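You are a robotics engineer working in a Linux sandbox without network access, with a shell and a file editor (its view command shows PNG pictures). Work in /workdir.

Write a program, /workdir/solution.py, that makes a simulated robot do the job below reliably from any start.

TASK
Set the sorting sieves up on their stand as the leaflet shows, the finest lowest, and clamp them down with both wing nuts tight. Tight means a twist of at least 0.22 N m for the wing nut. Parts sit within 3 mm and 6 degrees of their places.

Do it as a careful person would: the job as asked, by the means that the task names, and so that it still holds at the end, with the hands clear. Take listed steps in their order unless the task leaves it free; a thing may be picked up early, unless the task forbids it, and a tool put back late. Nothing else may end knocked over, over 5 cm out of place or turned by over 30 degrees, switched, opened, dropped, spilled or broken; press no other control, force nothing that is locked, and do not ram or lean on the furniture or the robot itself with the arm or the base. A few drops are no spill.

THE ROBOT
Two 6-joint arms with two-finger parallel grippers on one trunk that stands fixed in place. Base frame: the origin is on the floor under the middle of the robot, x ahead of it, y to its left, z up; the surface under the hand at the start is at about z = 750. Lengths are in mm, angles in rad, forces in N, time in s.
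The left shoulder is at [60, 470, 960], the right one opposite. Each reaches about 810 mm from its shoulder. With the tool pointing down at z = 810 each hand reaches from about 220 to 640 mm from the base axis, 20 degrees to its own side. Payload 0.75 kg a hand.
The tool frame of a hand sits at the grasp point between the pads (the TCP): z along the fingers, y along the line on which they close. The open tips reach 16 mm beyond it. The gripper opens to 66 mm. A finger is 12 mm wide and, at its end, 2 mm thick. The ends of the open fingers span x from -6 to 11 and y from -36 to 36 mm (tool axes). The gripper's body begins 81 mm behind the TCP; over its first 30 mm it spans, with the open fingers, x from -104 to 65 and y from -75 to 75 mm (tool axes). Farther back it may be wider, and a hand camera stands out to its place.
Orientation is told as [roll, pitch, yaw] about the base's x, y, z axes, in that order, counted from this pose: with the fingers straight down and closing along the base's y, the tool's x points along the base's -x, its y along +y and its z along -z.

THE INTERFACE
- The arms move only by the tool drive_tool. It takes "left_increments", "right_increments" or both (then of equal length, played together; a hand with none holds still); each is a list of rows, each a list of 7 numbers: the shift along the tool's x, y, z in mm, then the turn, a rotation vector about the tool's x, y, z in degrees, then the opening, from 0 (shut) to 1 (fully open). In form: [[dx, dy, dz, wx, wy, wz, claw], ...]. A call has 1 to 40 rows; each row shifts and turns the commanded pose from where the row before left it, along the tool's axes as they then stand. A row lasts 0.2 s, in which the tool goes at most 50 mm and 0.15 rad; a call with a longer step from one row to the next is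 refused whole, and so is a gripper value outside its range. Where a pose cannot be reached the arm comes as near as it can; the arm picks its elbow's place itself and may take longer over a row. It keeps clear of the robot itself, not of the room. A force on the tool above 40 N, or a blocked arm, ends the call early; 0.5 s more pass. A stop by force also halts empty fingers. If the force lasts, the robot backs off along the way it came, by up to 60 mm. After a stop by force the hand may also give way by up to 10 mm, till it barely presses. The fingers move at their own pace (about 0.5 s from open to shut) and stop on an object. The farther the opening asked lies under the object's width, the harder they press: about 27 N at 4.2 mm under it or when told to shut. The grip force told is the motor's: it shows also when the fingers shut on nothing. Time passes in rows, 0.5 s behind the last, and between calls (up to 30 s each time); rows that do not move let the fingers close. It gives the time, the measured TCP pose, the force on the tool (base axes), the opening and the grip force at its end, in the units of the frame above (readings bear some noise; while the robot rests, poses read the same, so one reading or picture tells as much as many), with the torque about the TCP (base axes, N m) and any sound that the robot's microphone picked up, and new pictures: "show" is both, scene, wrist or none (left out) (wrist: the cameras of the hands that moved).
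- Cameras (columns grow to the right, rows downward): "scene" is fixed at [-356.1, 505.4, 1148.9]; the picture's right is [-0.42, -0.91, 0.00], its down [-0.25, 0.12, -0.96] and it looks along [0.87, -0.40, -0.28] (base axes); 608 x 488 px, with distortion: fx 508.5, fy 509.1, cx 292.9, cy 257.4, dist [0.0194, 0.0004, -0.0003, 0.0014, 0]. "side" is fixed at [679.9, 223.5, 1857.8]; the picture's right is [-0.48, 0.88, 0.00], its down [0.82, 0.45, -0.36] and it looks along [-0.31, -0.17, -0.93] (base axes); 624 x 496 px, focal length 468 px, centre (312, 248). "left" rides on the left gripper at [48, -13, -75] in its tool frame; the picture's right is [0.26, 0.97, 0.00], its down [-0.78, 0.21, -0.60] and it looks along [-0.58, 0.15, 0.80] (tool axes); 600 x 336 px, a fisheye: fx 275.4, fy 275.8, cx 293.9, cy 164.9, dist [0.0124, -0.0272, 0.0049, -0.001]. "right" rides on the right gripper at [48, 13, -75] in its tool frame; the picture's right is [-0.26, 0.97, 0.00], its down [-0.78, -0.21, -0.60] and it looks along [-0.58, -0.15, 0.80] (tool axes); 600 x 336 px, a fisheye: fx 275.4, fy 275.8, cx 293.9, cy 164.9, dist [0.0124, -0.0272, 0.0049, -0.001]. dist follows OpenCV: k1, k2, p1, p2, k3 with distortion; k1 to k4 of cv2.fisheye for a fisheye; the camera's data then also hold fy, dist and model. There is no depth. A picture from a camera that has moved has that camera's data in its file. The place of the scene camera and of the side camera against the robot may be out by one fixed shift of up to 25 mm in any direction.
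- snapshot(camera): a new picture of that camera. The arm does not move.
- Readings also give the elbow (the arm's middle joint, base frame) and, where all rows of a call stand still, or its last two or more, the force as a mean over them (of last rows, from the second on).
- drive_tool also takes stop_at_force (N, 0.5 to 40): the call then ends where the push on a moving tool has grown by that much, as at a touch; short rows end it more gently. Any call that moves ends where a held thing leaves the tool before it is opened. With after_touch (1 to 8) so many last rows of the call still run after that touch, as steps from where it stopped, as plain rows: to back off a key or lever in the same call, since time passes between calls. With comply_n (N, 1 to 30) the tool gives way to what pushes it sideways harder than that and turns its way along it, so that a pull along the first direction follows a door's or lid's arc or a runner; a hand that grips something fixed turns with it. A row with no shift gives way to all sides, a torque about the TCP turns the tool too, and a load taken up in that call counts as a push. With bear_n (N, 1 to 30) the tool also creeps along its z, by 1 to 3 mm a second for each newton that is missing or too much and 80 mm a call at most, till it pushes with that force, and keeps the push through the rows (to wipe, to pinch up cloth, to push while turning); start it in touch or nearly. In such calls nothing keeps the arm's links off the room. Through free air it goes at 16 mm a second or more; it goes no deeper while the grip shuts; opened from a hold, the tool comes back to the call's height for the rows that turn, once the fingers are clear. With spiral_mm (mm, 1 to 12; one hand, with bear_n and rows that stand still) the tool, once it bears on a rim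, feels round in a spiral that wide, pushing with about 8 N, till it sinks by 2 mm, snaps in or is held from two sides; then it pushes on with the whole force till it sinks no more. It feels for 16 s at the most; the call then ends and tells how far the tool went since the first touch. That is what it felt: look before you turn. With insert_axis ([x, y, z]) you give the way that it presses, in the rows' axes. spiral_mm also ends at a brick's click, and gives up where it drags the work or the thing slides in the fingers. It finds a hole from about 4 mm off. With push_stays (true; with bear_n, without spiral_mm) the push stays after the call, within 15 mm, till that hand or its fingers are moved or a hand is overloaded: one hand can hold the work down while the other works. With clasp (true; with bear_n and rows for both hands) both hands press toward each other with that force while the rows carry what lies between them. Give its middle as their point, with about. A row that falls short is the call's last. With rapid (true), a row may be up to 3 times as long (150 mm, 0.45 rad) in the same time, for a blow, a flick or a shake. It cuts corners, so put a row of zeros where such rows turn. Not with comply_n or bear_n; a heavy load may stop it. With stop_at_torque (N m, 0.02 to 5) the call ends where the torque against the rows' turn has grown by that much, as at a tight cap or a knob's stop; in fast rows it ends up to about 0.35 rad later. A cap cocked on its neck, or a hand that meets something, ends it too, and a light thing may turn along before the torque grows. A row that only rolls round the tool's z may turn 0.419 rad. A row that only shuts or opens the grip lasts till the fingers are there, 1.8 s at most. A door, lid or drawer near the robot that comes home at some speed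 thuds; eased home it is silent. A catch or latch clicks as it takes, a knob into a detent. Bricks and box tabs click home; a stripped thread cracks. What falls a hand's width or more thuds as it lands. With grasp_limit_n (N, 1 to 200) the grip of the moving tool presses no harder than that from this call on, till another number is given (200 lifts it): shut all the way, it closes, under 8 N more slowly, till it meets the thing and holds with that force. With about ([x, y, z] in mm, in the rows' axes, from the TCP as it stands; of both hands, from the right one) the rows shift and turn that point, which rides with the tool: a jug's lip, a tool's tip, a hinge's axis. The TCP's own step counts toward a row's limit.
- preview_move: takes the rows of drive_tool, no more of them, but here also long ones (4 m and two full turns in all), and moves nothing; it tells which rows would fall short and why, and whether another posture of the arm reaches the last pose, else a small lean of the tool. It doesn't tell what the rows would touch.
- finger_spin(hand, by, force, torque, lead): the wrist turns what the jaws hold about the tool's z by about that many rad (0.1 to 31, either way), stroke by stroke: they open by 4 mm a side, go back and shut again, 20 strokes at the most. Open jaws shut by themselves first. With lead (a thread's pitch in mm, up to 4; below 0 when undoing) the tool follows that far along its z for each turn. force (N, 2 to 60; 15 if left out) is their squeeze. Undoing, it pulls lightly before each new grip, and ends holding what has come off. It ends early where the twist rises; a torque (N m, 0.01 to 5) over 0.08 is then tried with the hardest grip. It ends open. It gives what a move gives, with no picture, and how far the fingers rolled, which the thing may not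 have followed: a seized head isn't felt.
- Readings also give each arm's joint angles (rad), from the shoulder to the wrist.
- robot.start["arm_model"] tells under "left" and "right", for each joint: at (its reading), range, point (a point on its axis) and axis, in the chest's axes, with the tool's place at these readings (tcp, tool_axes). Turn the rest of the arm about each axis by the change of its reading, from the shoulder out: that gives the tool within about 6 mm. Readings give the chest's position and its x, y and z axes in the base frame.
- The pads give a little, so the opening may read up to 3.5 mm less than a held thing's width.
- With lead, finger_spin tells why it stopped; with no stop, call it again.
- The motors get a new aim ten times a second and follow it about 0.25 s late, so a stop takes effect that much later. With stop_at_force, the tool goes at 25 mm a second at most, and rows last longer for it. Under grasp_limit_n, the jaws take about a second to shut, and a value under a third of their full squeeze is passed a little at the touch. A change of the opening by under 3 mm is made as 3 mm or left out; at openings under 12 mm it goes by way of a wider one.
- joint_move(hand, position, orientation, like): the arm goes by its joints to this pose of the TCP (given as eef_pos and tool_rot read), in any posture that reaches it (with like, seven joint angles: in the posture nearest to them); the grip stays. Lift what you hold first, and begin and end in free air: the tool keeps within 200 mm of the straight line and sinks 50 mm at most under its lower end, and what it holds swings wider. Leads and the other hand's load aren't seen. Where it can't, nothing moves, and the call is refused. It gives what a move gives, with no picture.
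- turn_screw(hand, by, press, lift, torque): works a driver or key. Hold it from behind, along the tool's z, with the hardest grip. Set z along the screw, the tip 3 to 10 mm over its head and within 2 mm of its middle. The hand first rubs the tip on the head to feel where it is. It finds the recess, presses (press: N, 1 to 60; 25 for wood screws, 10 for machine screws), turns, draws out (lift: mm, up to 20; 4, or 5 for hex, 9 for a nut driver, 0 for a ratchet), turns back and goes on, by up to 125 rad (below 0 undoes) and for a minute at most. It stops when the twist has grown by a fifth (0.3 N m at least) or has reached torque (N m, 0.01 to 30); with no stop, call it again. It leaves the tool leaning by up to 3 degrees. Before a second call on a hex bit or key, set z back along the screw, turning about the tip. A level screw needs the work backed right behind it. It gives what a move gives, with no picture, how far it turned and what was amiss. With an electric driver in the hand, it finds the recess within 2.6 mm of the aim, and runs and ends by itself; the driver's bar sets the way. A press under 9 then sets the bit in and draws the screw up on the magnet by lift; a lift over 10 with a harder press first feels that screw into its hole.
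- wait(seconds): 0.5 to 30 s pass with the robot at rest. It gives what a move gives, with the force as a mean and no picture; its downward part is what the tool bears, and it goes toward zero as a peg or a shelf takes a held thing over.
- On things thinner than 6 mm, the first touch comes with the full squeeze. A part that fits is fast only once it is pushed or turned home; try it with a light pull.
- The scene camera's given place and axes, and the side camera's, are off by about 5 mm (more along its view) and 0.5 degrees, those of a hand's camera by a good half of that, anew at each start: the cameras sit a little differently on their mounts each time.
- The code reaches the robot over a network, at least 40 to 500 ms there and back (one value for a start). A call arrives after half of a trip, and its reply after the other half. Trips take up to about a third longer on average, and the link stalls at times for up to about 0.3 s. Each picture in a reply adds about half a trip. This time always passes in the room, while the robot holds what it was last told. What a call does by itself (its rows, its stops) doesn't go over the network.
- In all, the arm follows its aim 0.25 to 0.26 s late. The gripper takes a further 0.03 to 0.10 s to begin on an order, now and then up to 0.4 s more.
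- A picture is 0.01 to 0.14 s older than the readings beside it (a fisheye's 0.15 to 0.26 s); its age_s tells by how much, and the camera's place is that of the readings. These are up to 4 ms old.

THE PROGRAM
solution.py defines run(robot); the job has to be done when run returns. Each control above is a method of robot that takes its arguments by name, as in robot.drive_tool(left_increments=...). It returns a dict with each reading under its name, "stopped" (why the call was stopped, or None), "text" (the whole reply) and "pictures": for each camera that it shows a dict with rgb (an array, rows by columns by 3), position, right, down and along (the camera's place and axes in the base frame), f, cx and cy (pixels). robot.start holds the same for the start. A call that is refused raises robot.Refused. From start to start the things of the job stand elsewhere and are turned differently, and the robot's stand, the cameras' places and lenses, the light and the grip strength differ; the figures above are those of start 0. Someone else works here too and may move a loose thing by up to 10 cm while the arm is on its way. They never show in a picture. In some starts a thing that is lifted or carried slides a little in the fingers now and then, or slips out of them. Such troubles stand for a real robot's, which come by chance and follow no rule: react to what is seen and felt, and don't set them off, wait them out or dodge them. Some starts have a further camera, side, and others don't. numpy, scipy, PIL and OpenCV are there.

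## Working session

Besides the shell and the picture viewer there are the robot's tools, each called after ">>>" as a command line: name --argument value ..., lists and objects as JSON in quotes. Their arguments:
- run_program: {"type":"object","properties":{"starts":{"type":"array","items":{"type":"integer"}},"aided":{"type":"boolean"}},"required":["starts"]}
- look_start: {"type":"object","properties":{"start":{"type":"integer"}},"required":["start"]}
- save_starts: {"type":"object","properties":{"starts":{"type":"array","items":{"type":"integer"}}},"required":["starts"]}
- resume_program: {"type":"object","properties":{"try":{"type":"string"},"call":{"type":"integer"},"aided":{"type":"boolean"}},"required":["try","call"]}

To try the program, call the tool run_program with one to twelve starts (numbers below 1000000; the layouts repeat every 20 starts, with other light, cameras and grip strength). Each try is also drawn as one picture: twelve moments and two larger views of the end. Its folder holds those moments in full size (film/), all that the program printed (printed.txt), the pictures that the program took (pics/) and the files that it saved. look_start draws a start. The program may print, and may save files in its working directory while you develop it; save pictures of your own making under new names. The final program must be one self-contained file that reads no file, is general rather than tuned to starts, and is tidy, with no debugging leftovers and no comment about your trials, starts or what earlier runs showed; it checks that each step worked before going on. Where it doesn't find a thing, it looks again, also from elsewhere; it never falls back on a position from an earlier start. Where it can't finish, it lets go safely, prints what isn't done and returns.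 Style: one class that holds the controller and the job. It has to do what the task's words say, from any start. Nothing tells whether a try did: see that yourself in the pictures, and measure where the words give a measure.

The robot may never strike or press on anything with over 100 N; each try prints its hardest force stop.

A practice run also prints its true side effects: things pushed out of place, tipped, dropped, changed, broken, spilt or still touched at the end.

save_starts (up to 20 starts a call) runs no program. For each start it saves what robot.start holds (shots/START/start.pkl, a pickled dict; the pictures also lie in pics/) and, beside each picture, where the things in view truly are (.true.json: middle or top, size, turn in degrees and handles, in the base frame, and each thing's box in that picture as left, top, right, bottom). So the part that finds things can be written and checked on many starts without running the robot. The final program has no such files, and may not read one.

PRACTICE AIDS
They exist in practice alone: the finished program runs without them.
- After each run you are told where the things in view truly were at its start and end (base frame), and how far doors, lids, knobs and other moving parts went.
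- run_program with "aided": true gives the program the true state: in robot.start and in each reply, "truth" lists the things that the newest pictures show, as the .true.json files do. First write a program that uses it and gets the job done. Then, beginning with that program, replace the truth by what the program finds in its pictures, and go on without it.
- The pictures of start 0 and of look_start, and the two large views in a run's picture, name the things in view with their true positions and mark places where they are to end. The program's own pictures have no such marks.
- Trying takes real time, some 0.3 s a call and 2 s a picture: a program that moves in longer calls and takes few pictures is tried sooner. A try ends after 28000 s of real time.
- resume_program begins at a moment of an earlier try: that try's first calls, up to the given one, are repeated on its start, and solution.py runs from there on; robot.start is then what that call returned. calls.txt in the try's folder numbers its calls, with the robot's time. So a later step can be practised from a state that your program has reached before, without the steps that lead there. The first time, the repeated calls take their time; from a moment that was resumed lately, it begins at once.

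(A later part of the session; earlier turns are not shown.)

View /workdir/tmp/m.png

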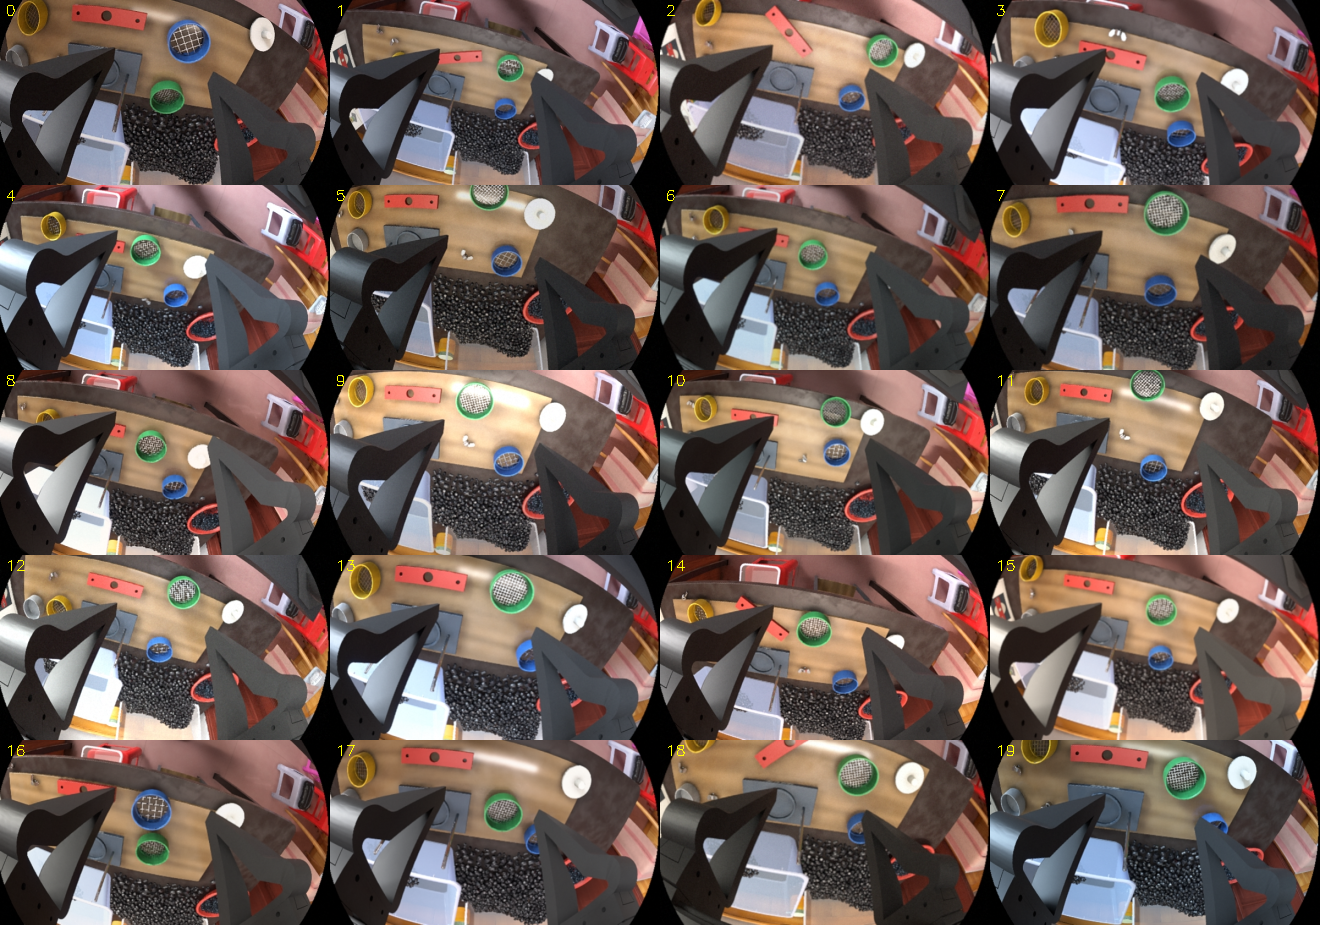

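```bash
cd /workdir; wc -l src/*.py dev/*.py; cat src/a_geom.py src/b_solids.py src/c_models.py
```

```text
   209 src/a_geom.py
   105 src/b_solids.py
    64 src/c_models.py
   242 src/d_vision.py
    24 src/d_w.py
    96 src/e_plan.py
   183 src/f_core.py
   115 src/g_move.py
    60 src/i_job.py
    49 dev/ba.py
    49 dev/ba2.py
    49 dev/ba3.py
    91 dev/base.py
     4 dev/brief.py
    31 dev/cam.py
    35 dev/e1.py
    38 dev/e10.py
    25 dev/e11.py
    28 dev/e12.py
    21 dev/e13.py
    39 dev/e2.py
    37 dev/e3.py
    47 dev/e4.py
    20 dev/e5.py
    21 dev/e6.py
    29 dev/e7.py
    42 dev/e8.py
    29 dev/e9.py
    88 dev/fit0.py
    50 dev/harness.py
     6 dev/lib.py
    17 dev/mont.py
    14 dev/pins.py
    15 dev/show.py
    50 dev/tools.py
  2022 total
"""Stack the sorting sieves on their stand and clamp them with the yoke and both wing nuts.

The arms' readings are too coarse for this work, so the hand cameras guide it. Solid models of
the things are fitted to the edges in the pictures; the same fits keep each arm calibrated.
One hand works while the other one watches. Lengths are in mm and angles in rad.
"""
import itertools
import math
from types import SimpleNamespace as Record

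import cv2
import numpy as np
from scipy.linalg import block_diag
from scipy.ndimage import gaussian_filter1d
from scipy.spatial import ConvexHull
from scipy.spatial.transform import Rotation

DEG = math.pi / 180
X, Y, Z = np.eye(3)
HANDS = ('left', 'right')
SIDE = {'left': 1, 'right': -1}
OTHER = {'left': 'right', 'right': 'left'}


# ---------------------------------------------------------------- poses

def unit(v):
    return v / (np.linalg.norm(v, axis=-1, keepdims=True) + 1e-12)


def norm(v):
    return float(np.linalg.norm(v))


def wrap(angle, period=2 * math.pi):
    return (angle + period / 2) % period - period / 2


def heading(v):
    return math.atan2(v[1], v[0])


def compass(angle):
    return np.array([math.cos(angle), math.sin(angle), 0.0])


def turn(vector):
    return cv2.Rodrigues(np.asarray(vector, float))[0]


def turn_vector(R):
    return Rotation.from_matrix(R).as_rotvec()


def turn_between(a, b):
    axis = np.cross(a, b)
    return turn(unit(axis) * math.atan2(norm(axis), np.dot(a, b)))


def pose(R=np.eye(3), p=(0, 0, 0)):
    T = np.eye(4)
    T[:3, :3], T[:3, 3] = R, p
    return T


def upright(p, yaw=0.0):
    return pose(turn(yaw * Z), p)


def inverse(T):
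    return pose(T[:3, :3].T, -T[:3, :3].T @ T[:3, 3])


def carry(T, points):
    return np.asarray(points, float) @ T[:3, :3].T + T[:3, 3]


def shifted(T, shift):
    return pose(T[:3, :3], T[:3, 3] + shift)


def nudged(T, twist):
    """T shifted by twist[:3] and turned about its own origin by twist[3:] (base axes)."""
    return pose(turn(twist[3:]) @ T[:3, :3], T[:3, 3] + twist[:3])


def gap(A, B):
    """The twist that nudges A onto B."""
    return np.r_[B[:3, 3] - A[:3, 3], turn_vector(B[:3, :3] @ A[:3, :3].T)]


def lever(offset):
    """Maps a body's twist about one point to its twist about a point that far from there."""
    A = np.eye(6)
    A[:3, 3:] = np.cross(np.eye(3), offset).T
    return A


def spread(shift, tilt, R=np.eye(3)):
    """Covariance of a twist with these standard deviations along and about the axes R."""
    B = block_diag(R * np.asarray(shift, float), R * np.asarray(tilt, float))
    return B @ B.T


def hand_axes(yaw, lean=0.0, toward=None):
    """Tool axes: fingers down, turned by yaw, their tips then swung by lean toward a heading."""
    toward = yaw if toward is None else toward
    return turn(lean * np.cross(compass(toward), Z)) @ turn(yaw * Z) @ np.diag([-1.0, 1.0, -1.0])


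# ---------------------------------------------------------------- the arms

UPPER_ARM, UPPER_ARM_CRANK, FOREARM, WRIST_TO_TCP = 305.85, 0.196, 300.0, 199.75
SHOULDER = {hand: np.array([60.0, 470.0 * SIDE[hand], 960.0]) for hand in HANDS}
JOINT_SIGN = {'left': np.array([-1, 1, 1, -1, 1, -1]), 'right': np.ones(6)}
JOINT_LOW = np.array([-2.0, -1.2, 0.42, -1.9, 0.28, -2.95])
JOINT_HIGH = np.array([2.0, 1.19, 2.9, 1.9, 2.1, 2.95])
FULL_OPENING = 66.0
LEAST_STEP = 1.1  # the motors ignore smaller changes of the commanded pose
# How far each joint gives to the weights at the wrist, along the tool's z and along its x.
GIVE = np.array([[0, 0.043, 0.032, 0, 0, 0], [0, 4, 2, 5, 5.5, 0], [0, 0, 0, 1, 2.8, 2]]) / 1000
FRICTION_LAG = np.array([5.2, 13.0, 8.5, 2.2, 3.0, 5.8]) / 1000
JOINT_SCATTER = np.array([1.5, 2.0, 3.0, 0.5, 0.5, 1.5]) / 1000
MOUNT = {hand: pose(Rotation.from_matrix([[0.256 * s, -0.777, -0.575], [0.967, 0.206 * s, 0.153 * s],
                                          [0.0, -0.595, 0.8035]]).as_matrix(), (48.4, -12.8 * s, -74.7))
         for hand, s in SIDE.items()}
# How far off these may be: the arm's foot, its joints' zeros, the camera's mount, and a rest
# that changes with the posture.
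ARM_ERRORS = np.array([12, 12, 2.5, 0.004, 0.004, 0.02] + [0.03] * 6
                      + [3] * 3 + [0.006] * 3 + [0.7] * 3 + [0.0025] * 3)


def chain(hand, q):
    """The tool's pose, and a point on each joint's axis with that axis."""
    waist = turn(q[0] * Z)
    elbow = SHOULDER[hand] + waist @ turn((q[1] + UPPER_ARM_CRANK) * Y) @ (UPPER_ARM * Z)
    fore = waist @ turn((q[1] + q[2] - math.pi / 2) * Y)
    wrist = elbow + FOREARM * fore[:, 0]
    bent = fore @ turn(q[3] * X) @ turn(q[4] * Y)
    R = bent @ turn(q[5] * X) @ turn(math.pi / 2 * Y)
    points = np.array([SHOULDER[hand], SHOULDER[hand], elbow, wrist, wrist, wrist])
    axes = np.array([Z, waist[:, 1], waist[:, 1], fore[:, 0], bent[:, 1], bent[:, 0]])
    return pose(R, wrist + WRIST_TO_TCP * R[:, 2]), points, axes


def tool_pose(hand, q):
    return chain(hand, q)[0]


def jacobian(hand, q, at):
    """The twist of a frame at this point of the hand for each joint's turn."""
    _, points, axes = chain(hand, q)
    return np.vstack([np.cross(axes, at - points).T, axes.T])


def sag(hand, q):
    """How far the arm's weight pulls each joint off its aim."""
    T, points, axes = chain(hand, q)
    levers = GIVE[0, :, None] * (points[3] - points) + GIVE[1:].T @ T[:3, [2, 0]].T
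    return (np.cross(Z, levers) * axes).sum(1)


def joints_at(hand, T):
    """The joint angles, elbow up, that come nearest to the tool pose T."""
    d = T[:3, 3] - WRIST_TO_TCP * T[:3, 2] - SHOULDER[hand]
    cosine = min(1.0, max(-1.0, (d @ d - UPPER_ARM ** 2 - FOREARM ** 2) / (2 * UPPER_ARM * FOREARM)))
    bend = math.acos(cosine)
    lean = (math.atan2(math.hypot(d[0], d[1]), d[2])
            - math.atan2(FOREARM * math.sin(bend), UPPER_ARM + FOREARM * cosine))
    fore = turn(heading(d) * Z) @ turn((lean + bend - math.pi / 2) * Y)
    M = fore.T @ T[:3, :3] @ turn(-math.pi / 2 * Y)
    return np.array([heading(d), lean - UPPER_ARM_CRANK, bend + UPPER_ARM_CRANK,
                     math.atan2(M[1, 0], -M[2, 0]), math.acos(min(1.0, max(-1.0, M[0, 0]))),
                     math.atan2(M[0, 1], M[0, 2])])


def joint_room(q):
    """How far the nearest joint is from the end of its working range."""
    return float(np.minimum(q - JOINT_LOW, JOINT_HIGH - q).min())


def fewest_joints(J, error):
    """The joint steps that undo most of an error, given that each joint that moves also scatters."""
    def outcome(chosen):
        step = np.zeros(6)
        step[chosen] = np.linalg.solve(J[:, chosen].T @ J[:, chosen] + 100 * np.eye(len(chosen)), J[:, chosen].T @ error)
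        return norm(error - J @ step) ** 2 + ((J * JOINT_SCATTER)[:, chosen] ** 2).sum(), step

    subsets = (list(c) for n in range(1, 7) for c in itertools.combinations(range(6), n))
    return min(map(outcome, subsets), key=lambda result: result[0])[1]


def row_steps(start, end):
    """Poses from start to end, no farther apart than one row may go."""
    twist = gap(start, end)
    rolls = norm(twist[:3]) < 1e-6 and norm(np.cross(twist[3:], end[:3, 2])) < 1e-6
    count = max(1, math.ceil(max(norm(twist[:3]) / 49, norm(twist[3:]) / (0.41 if rolls else 0.148))))
    return [nudged(start, twist * (k + 1) / count) for k in range(count)]


def eased(length, pace):
    """Shares of a way, one for each row, with a gentle start and a gentler end."""
    for count in itertools.count(1):
        k = np.arange(count)
        steps = np.minimum(pace, np.minimum(9.0 * (k + 1), 2.5 * (count - k) ** 1.7))
        if steps.sum() >= length:
            return np.cumsum(steps) / steps.sum()


# ---------------------------------------------------------------- solids

def stroke(a, b, pitch):
    """Points about pitch apart between a and b."""
    n = max(1, round(norm(b - a) / pitch))
    return a + np.outer((np.arange(n) + 0.5) / n, b - a)


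def solid(corners, planes, edges, paint, radius=None, ends=None, hollow=False):
    """A convex piece. Each row of its edges holds a point, the edge's way and both faces' normals."""
    middle = corners.mean(0)
    return Record(corners=corners, planes=np.array(planes), edges=np.array(edges), paint=paint,
                  middle=middle, size=np.linalg.norm(corners - middle, axis=1).max(),
                  radius=radius, ends=ends, hollow=hollow)


def hull(corners, paint=None, pitch=4.0):
    corners = np.array(corners, float)
    mesh = ConvexHull(corners)
    edges = []
    for i, neighbours in enumerate(mesh.neighbors):
        for j in neighbours[neighbours > i]:
            first, second = mesh.equations[[i, j], :3]
            if first @ second < 0.999:
                a, b = corners[np.intersect1d(mesh.simplices[i], mesh.simplices[j])]
                edges += [(p, unit(b - a), first, second) for p in stroke(a, b, pitch)]
    return solid(corners, np.unique(mesh.equations.round(5), axis=0), edges, paint)


def box(xs, ys, zs, paint=None, pitch=4.0):
    return hull(list(itertools.product(xs, ys, zs)), paint, pitch)


def drum(radius, low, high, paint=None, y=0.0, count=48, hollow=False):
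    """An upright cylinder; a hollow one is a hole in another piece."""
    ring = np.array([compass(a) for a in np.arange(count) * 2 * math.pi / count])
    ends = np.array([[0, y, low], [0, y, high]], float)
    out = -1 if hollow else 1
    edges = [(end + radius * r, np.cross(Z, r), out * r, up)
             for end, up in zip(ends, (-Z, Z)) for r in ring]
    facets = np.array([compass(a) for a in np.arange(32) * math.pi / 16])
    planes = [(*r, -0.995 * radius - r[1] * y) for r in facets] + [(0, 0, -1, low), (0, 0, 1, -high)]
    return solid(np.vstack([end + radius * facets for end in ends]), planes, edges, paint, radius, ends, hollow)


def edges_seen(piece, eye):
    """Points on the piece's edges that face the eye, the way out across each, and if it is outline."""
    points, way, first, second = piece.edges.transpose(1, 0, 2)
    sight = unit(eye - points)
    front = np.stack([(first * sight).sum(1), (second * sight).sum(1)]) > 0
    out = unit(np.cross(way, sight))
    out *= np.sign((out * (first + second)).sum(1) + 1e-9)[:, None]
    keep, outline = front.any(0), ~front.all(0)
    if piece.hollow:
        share = (piece.ends[1, 2] - points[:, 2]) / np.maximum(sight[:, 2], 1e-3)
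        keep &= np.linalg.norm(points + share[:, None] * sight - piece.ends[1], axis=1) < piece.radius + 0.01
    points, out, outline = points[keep], out[keep], outline[keep]
    if piece.radius and not piece.hollow and norm((eye - piece.ends[0])[:2]) > piece.radius * 1.02:
        to_eye = eye - piece.ends[0]
        half = math.acos(piece.radius / norm(to_eye[:2]))
        axis = stroke(*piece.ends, min(4.0, norm(piece.ends[1] - piece.ends[0]) / 5))
        for side in (compass(heading(to_eye) + half), compass(heading(to_eye) - half)):
            points = np.vstack([points, axis + piece.radius * side])
            out = np.vstack([out, np.tile(side, (len(axis), 1))])
            outline = np.r_[outline, np.ones(len(axis), bool)]
    return points, out, outline


def hides(piece, T, eye, points, grown=0.0):
    """Which points the piece, at T and grown by so much, hides from the eye."""
    back = inverse(T)
    start = piece.planes[:, :3] @ carry(back, eye) + piece.planes[:, 3] - grown
    end = carry(back, points) @ piece.planes[:, :3].T + piece.planes[:, 3] - grown
    crossing = start / np.where(np.abs(start - end) < 1e-9, 1e-9, start - end)
    enter = np.where(start > 0, np.where(end < 0, crossing, 2.0), 0.0).max(1)
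    leave = np.where((start <= 0) & (end > 0), crossing, 1.0).min(1)
    return enter < leave


def half_sphere(step):
    rings = [(up, 4 * max(1, round(math.pi / 2 / step * math.cos(up)))) for up in np.arange(0, 1.56, step)]
    return np.array([Z] + [math.cos(up) * compass(2 * math.pi * k / count) + math.sin(up) * Z
                           for up, count in rings for k in range(count)])


WAYS = half_sphere(7.5 * DEG)


def span(points, berth=0.0):
    """From where to where the points, with this berth round them, reach along each of WAYS."""
    along = points @ WAYS.T
    return np.array([[along.min(0) - berth, along.max(0) + berth]], np.float32)


def extent(bodies, berth=0.0):
    """The spans of all pieces of these (pieces, pose) pairs."""
    return np.vstack([span(carry(T, piece.corners), berth)
                      for pieces, T in bodies for piece in pieces if not piece.hollow])


def clearance(a, b):
    """A lower bound of the distance between two extents."""
    return float(np.maximum(a[:, None, 0] - b[:, 1], b[:, 0] - a[:, None, 1]).max(2).min())


# ---------------------------------------------------------------- the kit and the hands

TABLE_TOP, BOARD_TOP = 750.0, 759.0
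BOARD_HALF = np.array([114.8, 320.0])
STAND_ON_BOARD = np.array([50.0, 0.0, 0.0])
PLATE_HEIGHT, ROD_OFFSET, ROD_HEIGHT = 11.5, 58.0, 158.0
SIEVE_RADIUS, SIEVE_HEIGHT, FOOT_RADIUS, FOOT_HEIGHT = 38.0, 34.3, 34.0, 6.3
LID_HEIGHT, KNOB_RADIUS, KNOB_TOP = 10.0, 8.0, 30.0
YOKE_HALF, YOKE_HEIGHT = np.array([15.9, 71.9]), 10.0
HUB_RADIUS, HUB_HEIGHT, WING_HALF = 7.2, 10.0, 1.5
NUT_MIDDLE, NUT_ROCKS = np.array([0.0, 0.0, 9.25]), 19 * DEG
WING = [(6.5, 2.5), (11.5, 3.2), (17.3, 11.5), (17.4, 16.0), (15.0, 18.5), (11.5, 18.5), (6.5, 9.5)]

BOARD = [box((-BOARD_HALF[0], BOARD_HALF[0]), (-BOARD_HALF[1], BOARD_HALF[1]), (-0.9, -0.7), 'wood', 8)]
STAND = [box((-49.9, 49.9), (-79.6, 79.6), (0, PLATE_HEIGHT), 'slate', 4),
         drum(39.6, PLATE_HEIGHT, 17.0, 'steel'), drum(36.0, PLATE_HEIGHT, 17.0, 'steel', hollow=True),
         *(drum(2.95, PLATE_HEIGHT, ROD_HEIGHT - 1.5, 'steel', side * ROD_OFFSET, 8) for side in (-1, 1))]
LID = [drum(SIEVE_RADIUS, FOOT_HEIGHT, LID_HEIGHT, 'white', count=72), drum(FOOT_RADIUS, 0, FOOT_HEIGHT + 1, 'grey'),
       drum(KNOB_RADIUS, LID_HEIGHT, KNOB_TOP, 'white', count=16)]
YOKE = [box((-YOKE_HALF[0], YOKE_HALF[0]), (-YOKE_HALF[1], YOKE_HALF[1]), (0, YOKE_HEIGHT), 'red', 3),
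        drum(10.1, 0, YOKE_HEIGHT, 'steel', 0, 24, True),
        *(drum(3.7, 0, YOKE_HEIGHT, 'steel', side * ROD_OFFSET, 12, True) for side in (-1, 1))]
NUT = [drum(HUB_RADIUS, 0, HUB_HEIGHT, 'steel', count=32),
       *(hull([(side * r, y, z) for r, z in WING for y in (-WING_HALF, WING_HALF)], 'steel', 1.3)
         for side in (-1, 1))]


# Round the board: the table, the board's body, and room left to the stock box and the goods
# behind it and to the leaflet beside it.
GROUND = [box((-900, 900), (-900, 900), (-60, TABLE_TOP - BOARD_TOP), pitch=999),
          box((-BOARD_HALF[0], BOARD_HALF[0]), (-BOARD_HALF[1], BOARD_HALF[1]), (-9, 0), pitch=999)]
SURROUNDINGS = [hull([(x, y, z) for x, y in ((106, -288), (126, 90), (480, 90), (480, -310)) for z in (0, 131)], pitch=999),
                hull([(x, y, z) for x, y in ((-100, -436), (-50, -622), (370, -514), (318, -320)) for z in (0, 256)], pitch=999),
                hull([(x, y, z) for x, z in ((135, 0), (135, 12), (400, 110), (400, 0)) for y in (60, 600)], pitch=999),
                box((70, 400), (340, 600), (0, 60), pitch=999)]
PLATFORM = [box((-300, 205), (-700, 700), (700, 835), pitch=999)]


def sieve(paint):
    return [drum(SIEVE_RADIUS, FOOT_HEIGHT, SIEVE_HEIGHT, paint, count=72), drum(FOOT_RADIUS, 0, FOOT_HEIGHT + 1, paint)]


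def finger(side):
    """One finger of the shut hand as three pieces, the tip first."""
    sections = [(16, -1, 8.84, 0, 2), (-37, -20, 19.2, 5.1, 25.1), (-44, -24, 25, 6, 28),
                (-55, -24, 26, 7, 28), (-61, -18, 19, 7, 29), (-82, -18, 21, 7, 29)]
    corners = [[(x, side * y, z) for x in (x0, x1) for y in (y0, y1)] for z, x0, x1, y0, y1 in sections]
    return [hull(np.vstack(corners[a:b]), 'black', pitch) for a, b, pitch in ((0, 2, 1.5), (1, 5, 9), (4, 6, 9))]


FINGERS = {side: finger(side) for side in (-1, 1)}
FINGERTIP = np.array([3.9, 0.0, 16.0])
PALM = {hand: [hull([(x, y, z) for z in (-108, -81) for side in (-1, 1)
                     for x, y in ((-33, side * 25), (37, side * 25), (-20, side * 75), (24, side * 75))], pitch=10),
               box((30, 66), (-13 * SIDE[hand] - 14, -13 * SIDE[hand] + 14), (-100, -70), pitch=10),
               box((-106, -52), (-24, 24), (-152, -104), pitch=10),
               box((-60, 32), (-32, 32), (-225, -108), pitch=10)] for hand in HANDS}


def hand_solids(hand, T, opening):
    """The hand as (pieces, pose) pairs: both fingers, then the palm."""
    return [(FINGERS[side], T @ pose(p=side * opening / 2 * Y)) for side in (-1, 1)] + [(PALM[hand], T)]
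```

```bash
cd /workdir; cat src/d_vision.py src/d_w.py src/e_plan.py
```

```text
# ---------------------------------------------------------------- pictures

# Each paint as seen beside the board's wood: a stretch in the plane of log(red / green) and
# log(blue / green), its width, and the range of log brightness.
PAINTS = {
    'wood': ((0.04, -0.12), (-0.09, 0.09), 0.07, (-0.7, 0.7)),
    'slate': ((-0.2, 0.2), (-0.36, 0.37), 0.08, (-4.0, 0.25)),
    'grey': ((-0.14, 0.12), (-0.31, 0.31), 0.07, (-0.7, 1.5)),
    'white': ((-0.13, 0.11), (-0.26, 0.26), 0.07, (-0.3, 1.5)),
    'green': ((-0.5, -0.12), (-1.7, -0.3), 0.17, (-2.0, 1.0)),
    'yellow': ((-0.1, -0.38), (0.15, -1.9), 0.14, (-2.0, 1.0)),
    'blue': ((-0.45, 0.58), (-1.4, 1.05), 0.13, (-2.0, 1.0)),
    'black': ((-0.2, 0.2), (-0.3, 0.3), 0.3, (-4.0, -0.3)),
    'red': ((0.35, 0.17), (1.3, 0.0), 0.16, (-2.0, 1.0)),
}
STRONG_PAINTS = ('wood', 'slate', 'green', 'yellow', 'blue', 'red')
USUAL_WOOD = np.array([160.0, 128.0, 95.0])
EDGE_GAMMA = 1.6


def new_view(shot, T, wood):
    return Record(rgb=np.asarray(shot['rgb'], np.float32), focal=np.array([shot['f'], shot['fy']]),
                  centre=np.array([shot['cx'], shot['cy']]), dist=np.array(shot['dist']), T=T, wood=wood, hands=[])


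def tint(rgb, wood):
    """Two chroma values and the brightness of colours, all as logarithms relative to the wood."""
    rel = np.log(rgb + 10.0) - np.log(wood + 10.0)
    return np.stack([rel[..., 0] - rel[..., 1], rel[..., 2] - rel[..., 1]], -1), rel.mean(-1)


def looks_like(paint, rgb, wood):
    a, b, width, (dark, bright) = (np.array(v) for v in PAINTS[paint])
    chroma, light = tint(rgb, wood)
    along = np.clip((chroma - a) @ (b - a) / ((b - a) @ (b - a)), 0, 1)
    off = np.linalg.norm(chroma - a - along[..., None] * (b - a), axis=-1) / width
    if paint == 'slate':
        off *= np.clip(2.0 + 2.5 * light, 0, 1)
    return np.exp(-0.5 * (off ** 2 + ((light - np.clip(light, dark, bright)) / 0.15) ** 2))


def lens_angle(view, angle):
    return angle * np.polyval([*view.dist[::-1], 1.0], np.minimum(angle, 1.4) ** 2)


def project(view, points):
    local = (points - view.T[:3, 3]) @ view.T[:3, :3]
    off_axis = np.hypot(local[..., 0], local[..., 1]) + 1e-9
    scale = lens_angle(view, np.arctan2(off_axis, local[..., 2])) / off_axis
    return local[..., :2] * scale[..., None] * view.focal + view.centre


def in_frame(view, pixels, border=4):
    rows, columns = view.rgb.shape[:2]
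    return ((pixels > border).all(-1) & (pixels < [columns - 1 - border, rows - 1 - border]).all(-1)
            & (np.linalg.norm(pixels - view.centre, axis=-1) < columns / 2 - 4 - border))


def sample(view, pixels):
    pixels = pixels.astype(np.float32)
    return cv2.remap(view.rgb, pixels[..., 0], pixels[..., 1], cv2.INTER_LINEAR,
                     borderMode=cv2.BORDER_REPLICATE)


def in_sight(view, points, things):
    """Which points lie in the picture, hidden neither by a hand nor by one of the things."""
    eye = view.T[:3, 3]
    seen = in_frame(view, project(view, points))
    rays = unit(points - eye)
    hands = [(pieces, view.T @ T, grown) for pieces, T, grown in view.hands]
    for pieces, T, grown in hands + [(t.pieces, t.T, -0.3) for t in things]:
        for piece in pieces:
            if not piece.hollow:
                miss = np.linalg.norm(np.cross(rays, carry(T, piece.middle) - eye), axis=1)
                near = seen & (miss < piece.size + 2 * abs(grown))
                if near.any():
                    seen[near] = ~hides(piece, T, eye, points[near], grown)
    return seen


def expected_edges(view, thing, things):
    """The thing's edge points in sight, where they fall and how they shift across the edge."""
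    eye = view.T[:3, 3]
    parts = [edges_seen(piece, carry(inverse(thing.T), eye)) for piece in thing.pieces]
    paint = np.concatenate([[piece.paint] * len(part[0]) for piece, part in zip(thing.pieces, parts)])
    points, out, outline = (np.concatenate(column) for column in zip(*parts))
    points, out = carry(thing.T, points), out @ thing.T[:3, :3].T
    seen = in_sight(view, points, things)
    points, out = points[seen], out[seen]
    pixels = project(view, points)
    flow = np.stack([project(view, points + 0.01 * axis) - pixels for axis in (X, Y, Z)], 2) / 0.01
    along = unit(np.einsum('nij,nj->ni', flow, np.cross(out, points - eye)))
    across = along[:, ::-1] * [1, -1]
    across *= np.sign((np.einsum('nij,nj->ni', flow, out) * across).sum(1))[:, None]
    return Record(view=view, thing=thing, points=points, pixels=pixels, along=along, across=across,
                  slope=np.einsum('ni,nij->nj', across, flow), outline=outline[seen], paint=paint[seen],
                  weight=np.where(outline[seen], 1.0, 0.35))


def scan(edges, reach):
    """Rate each pixel within reach across the expected edges as the true edge."""
    edges.steps = np.arange(-reach, reach + 1)
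    lines = edges.pixels[:, None] + edges.across[:, None] * np.arange(-reach - 2, reach + 3)[:, None]
    colours = sum(sample(edges.view, lines + side * edges.along[:, None]) for side in (-1, 0, 1)) / 3

    def contrast(values):
        change = (values[:, 3:-1] - values[:, 1:-3]) / 2
        grey = change.mean(2, keepdims=True)
        return np.sqrt(grey[..., 0] ** 2 + 3 * ((change - grey) ** 2).sum(2))

    strength = contrast(colours)
    edges.sharp = contrast((colours / 255) ** EDGE_GAMMA)
    edges.rating = strength ** 2 / (strength ** 2 + 30) * (0.6 + 0.4 * strength / (strength + 25))
    for paint in set(edges.paint) & set(PAINTS):
        rows = edges.paint == paint
        like = looks_like(paint, colours[rows], edges.view.wood)
        edges.rating[rows] *= 0.1 + 0.9 * like[:, :-4]
        if paint in STRONG_PAINTS:
            edges.rating[rows] *= np.where(edges.outline[rows, None], 1 - 0.7 * like[:, 4:], 0.1 + 0.9 * like[:, 4:])
    return edges


def nearest_edge(edges, sigma):
    """For each scanned point, the offset of the likeliest edge and the trust in it."""
    sharp, rows = edges.sharp, np.arange(len(edges.points))
    peaks = (sharp[:, 1:-1] >= sharp[:, :-2]) & (sharp[:, 1:-1] > sharp[:, 2:])
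    score = peaks * edges.rating[:, 1:-1] * np.exp(-0.5 * (edges.steps[1:-1] / sigma) ** 2)
    best = score.argmax(1) + 1
    before, at, after = (sharp[rows, best + k] for k in (-1, 0, 1))
    offset = edges.steps[best] + np.clip(0.5 * (before - after) / (before - 2 * at + after - 1e-9), -0.5, 0.5)
    return offset, edges.rating[rows, best] * (score.max(1) > 0)


def edge_jacobian(edges, movers):
    """How far each edge point moves across its edge with the twists of the movers (views, things)."""
    J = np.zeros((len(edges.points), 6 * len(movers)))
    for k, mover in enumerate(movers):
        if mover is edges.view or mover is edges.thing:
            moment = np.cross(edges.points - mover.T[:3, 3], edges.slope)
            J[:, 6 * k:6 * k + 6] = np.c_[edges.slope, moment] * (1 if mover is edges.thing else -1)
    return J


def all_edges(pairs, things):
    found = (expected_edges(view, thing, things) for view, thing in pairs)
    return [edges for edges in found if len(edges.points)]


def search_pose(mover, cov, pairs, things, seed):
    """Move one view or thing, by a narrowing random search, to where outlines match best."""
    rng, start, weight = np.random.default_rng(seed), mover.T, np.linalg.inv(cov)
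    for share in (1.0, 0.25):
        found = all_edges(pairs, things)
        if not found:
            return
        telling = np.concatenate([e.outline & (e.paint != 'steel') | (e.thing is mover) for e in found])
        J = np.vstack([edge_jacobian(e, [mover]) for e in found])[telling]
        if len(J) < 12:
            return
        mean, scatter = np.zeros(6), cov * (1.5 * share) ** 2
        blur = float(np.median(np.sqrt((J @ scatter * J).sum(1))))
        reach = int(np.clip(3 * blur, 6, 50))
        rating = np.vstack([scan(e, reach).rating for e in found])[telling]
        rating[:, [0, -1]] = 0
        for _ in range(8):
            if blur < 0.9:
                break
            width = max(1.0, 0.4 * blur)
            soft = np.tanh(gaussian_filter1d(rating, width, axis=1, mode='constant') * width)
            tries = rng.multivariate_normal(mean, scatter, 500, check_valid='ignore')
            hits = np.clip(np.rint(tries @ J.T).astype(int) + reach, 0, 2 * reach)
            total = tries + gap(start, mover.T)
            score = soft[np.arange(len(J)), hits].sum(1) - 0.7 * (total @ weight * total).sum(1)
            best = tries[np.argsort(-score)[:40]]
            mean, scatter = best.mean(0), 1.2 * np.cov(best.T)
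            blur = float(np.median(np.sqrt((J @ scatter * J).sum(1))))
        mover.T = nudged(mover.T, mean)


def refine_poses(movers, priors, cov, pairs, things, sigmas=(2.5, 1.6, 1.1, 0.8, 0.8)):
    """Fit the movers together to the nearest edges; gives their covariance afterwards."""
    weight = information = np.linalg.inv(cov)
    for sigma in sigmas:
        found = [scan(e, 8) for e in all_edges(pairs, things)]
        if not found:
            break
        offset, trust = (np.concatenate(c) for c in zip(*(nearest_edge(e, 1.5 * sigma) for e in found)))
        trust = trust * np.concatenate([e.weight for e in found])
        J = np.vstack([edge_jacobian(e, movers) for e in found])
        away = np.concatenate([gap(prior, mover.T) for prior, mover in zip(priors, movers)])
        step = np.zeros(len(away))
        for _ in range(4):
            w = trust / (1 + ((offset - J @ step) / sigma) ** 2) ** 2
            information = J.T @ (J * w[:, None]) + weight
            step = np.linalg.solve(information, J.T @ (w * offset) - weight @ away)
        for mover, twist in zip(movers, step.reshape(-1, 6)):
            mover.T = nudged(mover.T, twist)
    return np.linalg.inv(information)


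def agreement(pairs, things):
    """The share of the edges that the pictures confirm, and how many points of them were in sight."""
    confirmed = count = 0
    for edges in all_edges(pairs, things):
        offset, trust = nearest_edge(scan(edges, 4), 1.2)
        confirmed += edges.weight @ (np.minimum(2 * trust, 1) * np.exp(-(offset / 1.5) ** 4))
        count += edges.weight.sum()
    return confirmed / max(count, 10), round(count)


def fit_pose(mover, cov, pairs, things, searches=1):
    """Fit one view or thing, from where it is and after wider searches, and keep the best fit."""
    prior, fits = mover.T, []
    for seed in range(searches + 1):
        mover.T = prior
        if seed:
            search_pose(mover, cov, pairs, things, seed)
        after = refine_poses([mover], [prior], cov, pairs, things)
        (share, count), away = agreement(pairs, things), gap(prior, mover.T)
        fits.append(Record(T=mover.T, cov=after, share=share, count=count,
                           merit=share - 0.7 * away @ np.linalg.solve(cov, away) / max(count, 30)))
    best = max(fits, key=lambda fit: fit.merit)
    mover.T = best.T
    return best


def ground_grid(T, xs, ys, height):
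    """Points over a grid in the level frame T, at this height."""
    grid = carry(T, np.stack([*np.meshgrid(xs, ys, indexing='ij'), np.zeros((len(xs), len(ys)))], -1))
    grid[..., 2] = height
    return grid


def overhead(view, grid, things):
    """The picture laid out on the grid, and where it shows the grid."""
    coarse = grid[::3, ::3]
    seen = in_sight(view, coarse.reshape(-1, 3), things).reshape(coarse.shape[:2])
    seen = cv2.erode(seen.astype(np.uint8), np.ones((2, 2), np.uint8), anchor=(0, 0))
    seen = seen.repeat(3, 0).repeat(3, 1)[:grid.shape[0], :grid.shape[1]]
    return sample(view, project(view, grid)), seen > 0


def resting_nuts(spot, ground):
    """The poses in which a nut can rest with its middle over a spot."""
    for yaw in np.arange(0, 360, 15) * DEG:
        for roll in (-NUT_ROCKS, 0.0, NUT_ROCKS):
            R = turn(yaw * Z) @ turn(90 * DEG * X) @ turn(roll * Z)
            yield pose(R, np.r_[spot[:2], ground + HUB_RADIUS] - R @ NUT_MIDDLE)
        if yaw < math.pi:
            yield upright(np.r_[spot[:2], ground], yaw)


def slide_into_place(view, thing, things, reach):
    """Shift a thing along the ground to where its edges match the picture best; gives how well."""
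    edges = expected_edges(view, thing, things)
    if len(edges.points) < 20:
        return 0.0
    steps = np.arange(-reach, reach + 0.1, 0.8)
    shifts = np.stack(np.meshgrid(steps, steps, [0.0]), -1).reshape(-1, 3)
    hits = np.rint(shifts @ edges.slope.T).astype(int)
    span = int(np.abs(hits).max())
    score = scan(edges, span).rating[np.arange(len(edges.points)), hits + span] @ edges.weight
    thing.T = shifted(thing.T, shifts[score.argmax()])
    return score.max() / (edges.weight.sum() + 30)


# ---------------------------------------------------------------- planning

OPENING = {'sieve': 26.0, 'lid': 40.0, 'yoke': 54.0, 'nut': 50.0}
HOVER = {'sieve': 14.0, 'lid': 14.0, 'yoke': 29.0, 'nut': 14.0}
APPROACH = 45.0
REST = {hand: pose(hand_axes(-0.5 * side), (320, 330 * side, 1000)) for hand, side in SIDE.items()}


def tips_at(point, R):
    return pose(R, np.asarray(point, float) - R @ FINGERTIP)


def grasps(kind):
    """Tool poses, in a part's own frame, that hold it, each with how little it is liked."""
    for lean in np.arange(-50, 51, 10) * DEG:
        if kind == 'sieve':
            for side in (-1, 1):
                point = (9 * math.sin(lean), side * (SIEVE_RADIUS - 1.5), SIEVE_HEIGHT - 15 * math.cos(lean))
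                yield tips_at(point, hand_axes(0.0, lean)), lean ** 2
        elif kind == 'lid':
            R = hand_axes(0.0, lean)
            yield tips_at(20 * Z + 4 * R[:, 2], R), lean ** 2
        elif kind == 'yoke':
            for along in (-30, 0, 30):
                point = (0, along, 1.5 + 5 * abs(math.sin(lean)))
                yield tips_at(point, hand_axes(90 * DEG, lean)), lean ** 2 + (along / 50) ** 2
    if kind == 'nut':
        for lean in np.arange(-90, 91, 10) * DEG:
            R = hand_axes(90 * DEG, lean)
            yield tips_at(14 * Z + 6 * R[:, 2], R), lean ** 2


def alike(kind, T):
    """The poses in which a part fills the same room as at T."""
    count = 24 if kind in ('sieve', 'lid') else 2
    return [T @ upright((0, 0, 0), 2 * math.pi * k / count) for k in range(count)]


def backed_off(T, distance=APPROACH):
    """The tool pose from which T is approached: back along the fingers and up."""
    return shifted(T, distance * unit(Z - T[:3, 2]))


def within_reach(hand, T):
    return norm(T[:3, 3] - WRIST_TO_TCP * T[:3, 2] - SHOULDER[hand]) < UPPER_ARM + FOREARM + 25


def strain(q):
    """How awkward a posture is: without end outside the joints' ranges, great near their ends."""
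    if joint_room(q) < 0:
        return math.inf
    return float(np.exp(-np.minimum(q - JOINT_LOW, JOINT_HIGH - q) / [0.1, 0.1, 0.35, 0.2, 0.2, 0.1]).sum())


def stride(a, b):
    """The length of a move between two postures, in mm of the hand's way or their like in turning."""
    return norm((b - a) * [500, 500, 400, 280, 280, 280])


def stopovers(hand, q):
    """The posture q, and others that have the hand higher or nearer to the robot."""
    T = tool_pose(hand, q)
    inward = compass(heading(SHOULDER[hand] - T[:3, 3]))
    shifts = itertools.product((0, 50, 110, 175), (0, 50, 100), (0, 90))
    others = [joints_at(hand, shifted(T, up * Z - back * X + near * inward)) for up, back, near in shifts][1:]
    return [q] + [other for other in others if joint_room(other) > 0]


def paced(postures, pace):
    """One posture for each row along a way through these."""
    marks = np.cumsum([0] + [stride(a, b) + 1e-6 for a, b in zip(postures, postures[1:])])
    at = eased(marks[-1], pace) * marks[-1]
    return list(np.stack([np.interp(at, marks, joint) for joint in np.transpose(postures)], 1))


def is_lying(part):
    return abs(part.T[2, 2]) < 0.8


def squared(part):
    """The pose that a part is gripped as: a nut that has rocked onto a wing counts as level."""
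    if part.kind == 'nut' and is_lying(part):
        return part.T @ upright((0, 0, 0), wrap(-math.atan2(part.T[2, 0], part.T[2, 1]), math.pi))
    return part.T


def doubt_at_rest(part, shift):
    """The covariance of a resting part's pose."""
    doubt = spread((shift, shift, 0.3), (0.005, 0.005, 0.08 if part.kind in ('yoke', 'nut') else 1e-4))
    return doubt + spread(0, (0, 0, 0.1), part.T[:3, :3]) if part.kind == 'nut' else doubt


def doubt_in_hand(part, shift):
    return spread(shift, np.array([1, 1, 1 if part.kind in ('yoke', 'nut') else 0.01]) * shift / 35, part.T[:3, :3])
```

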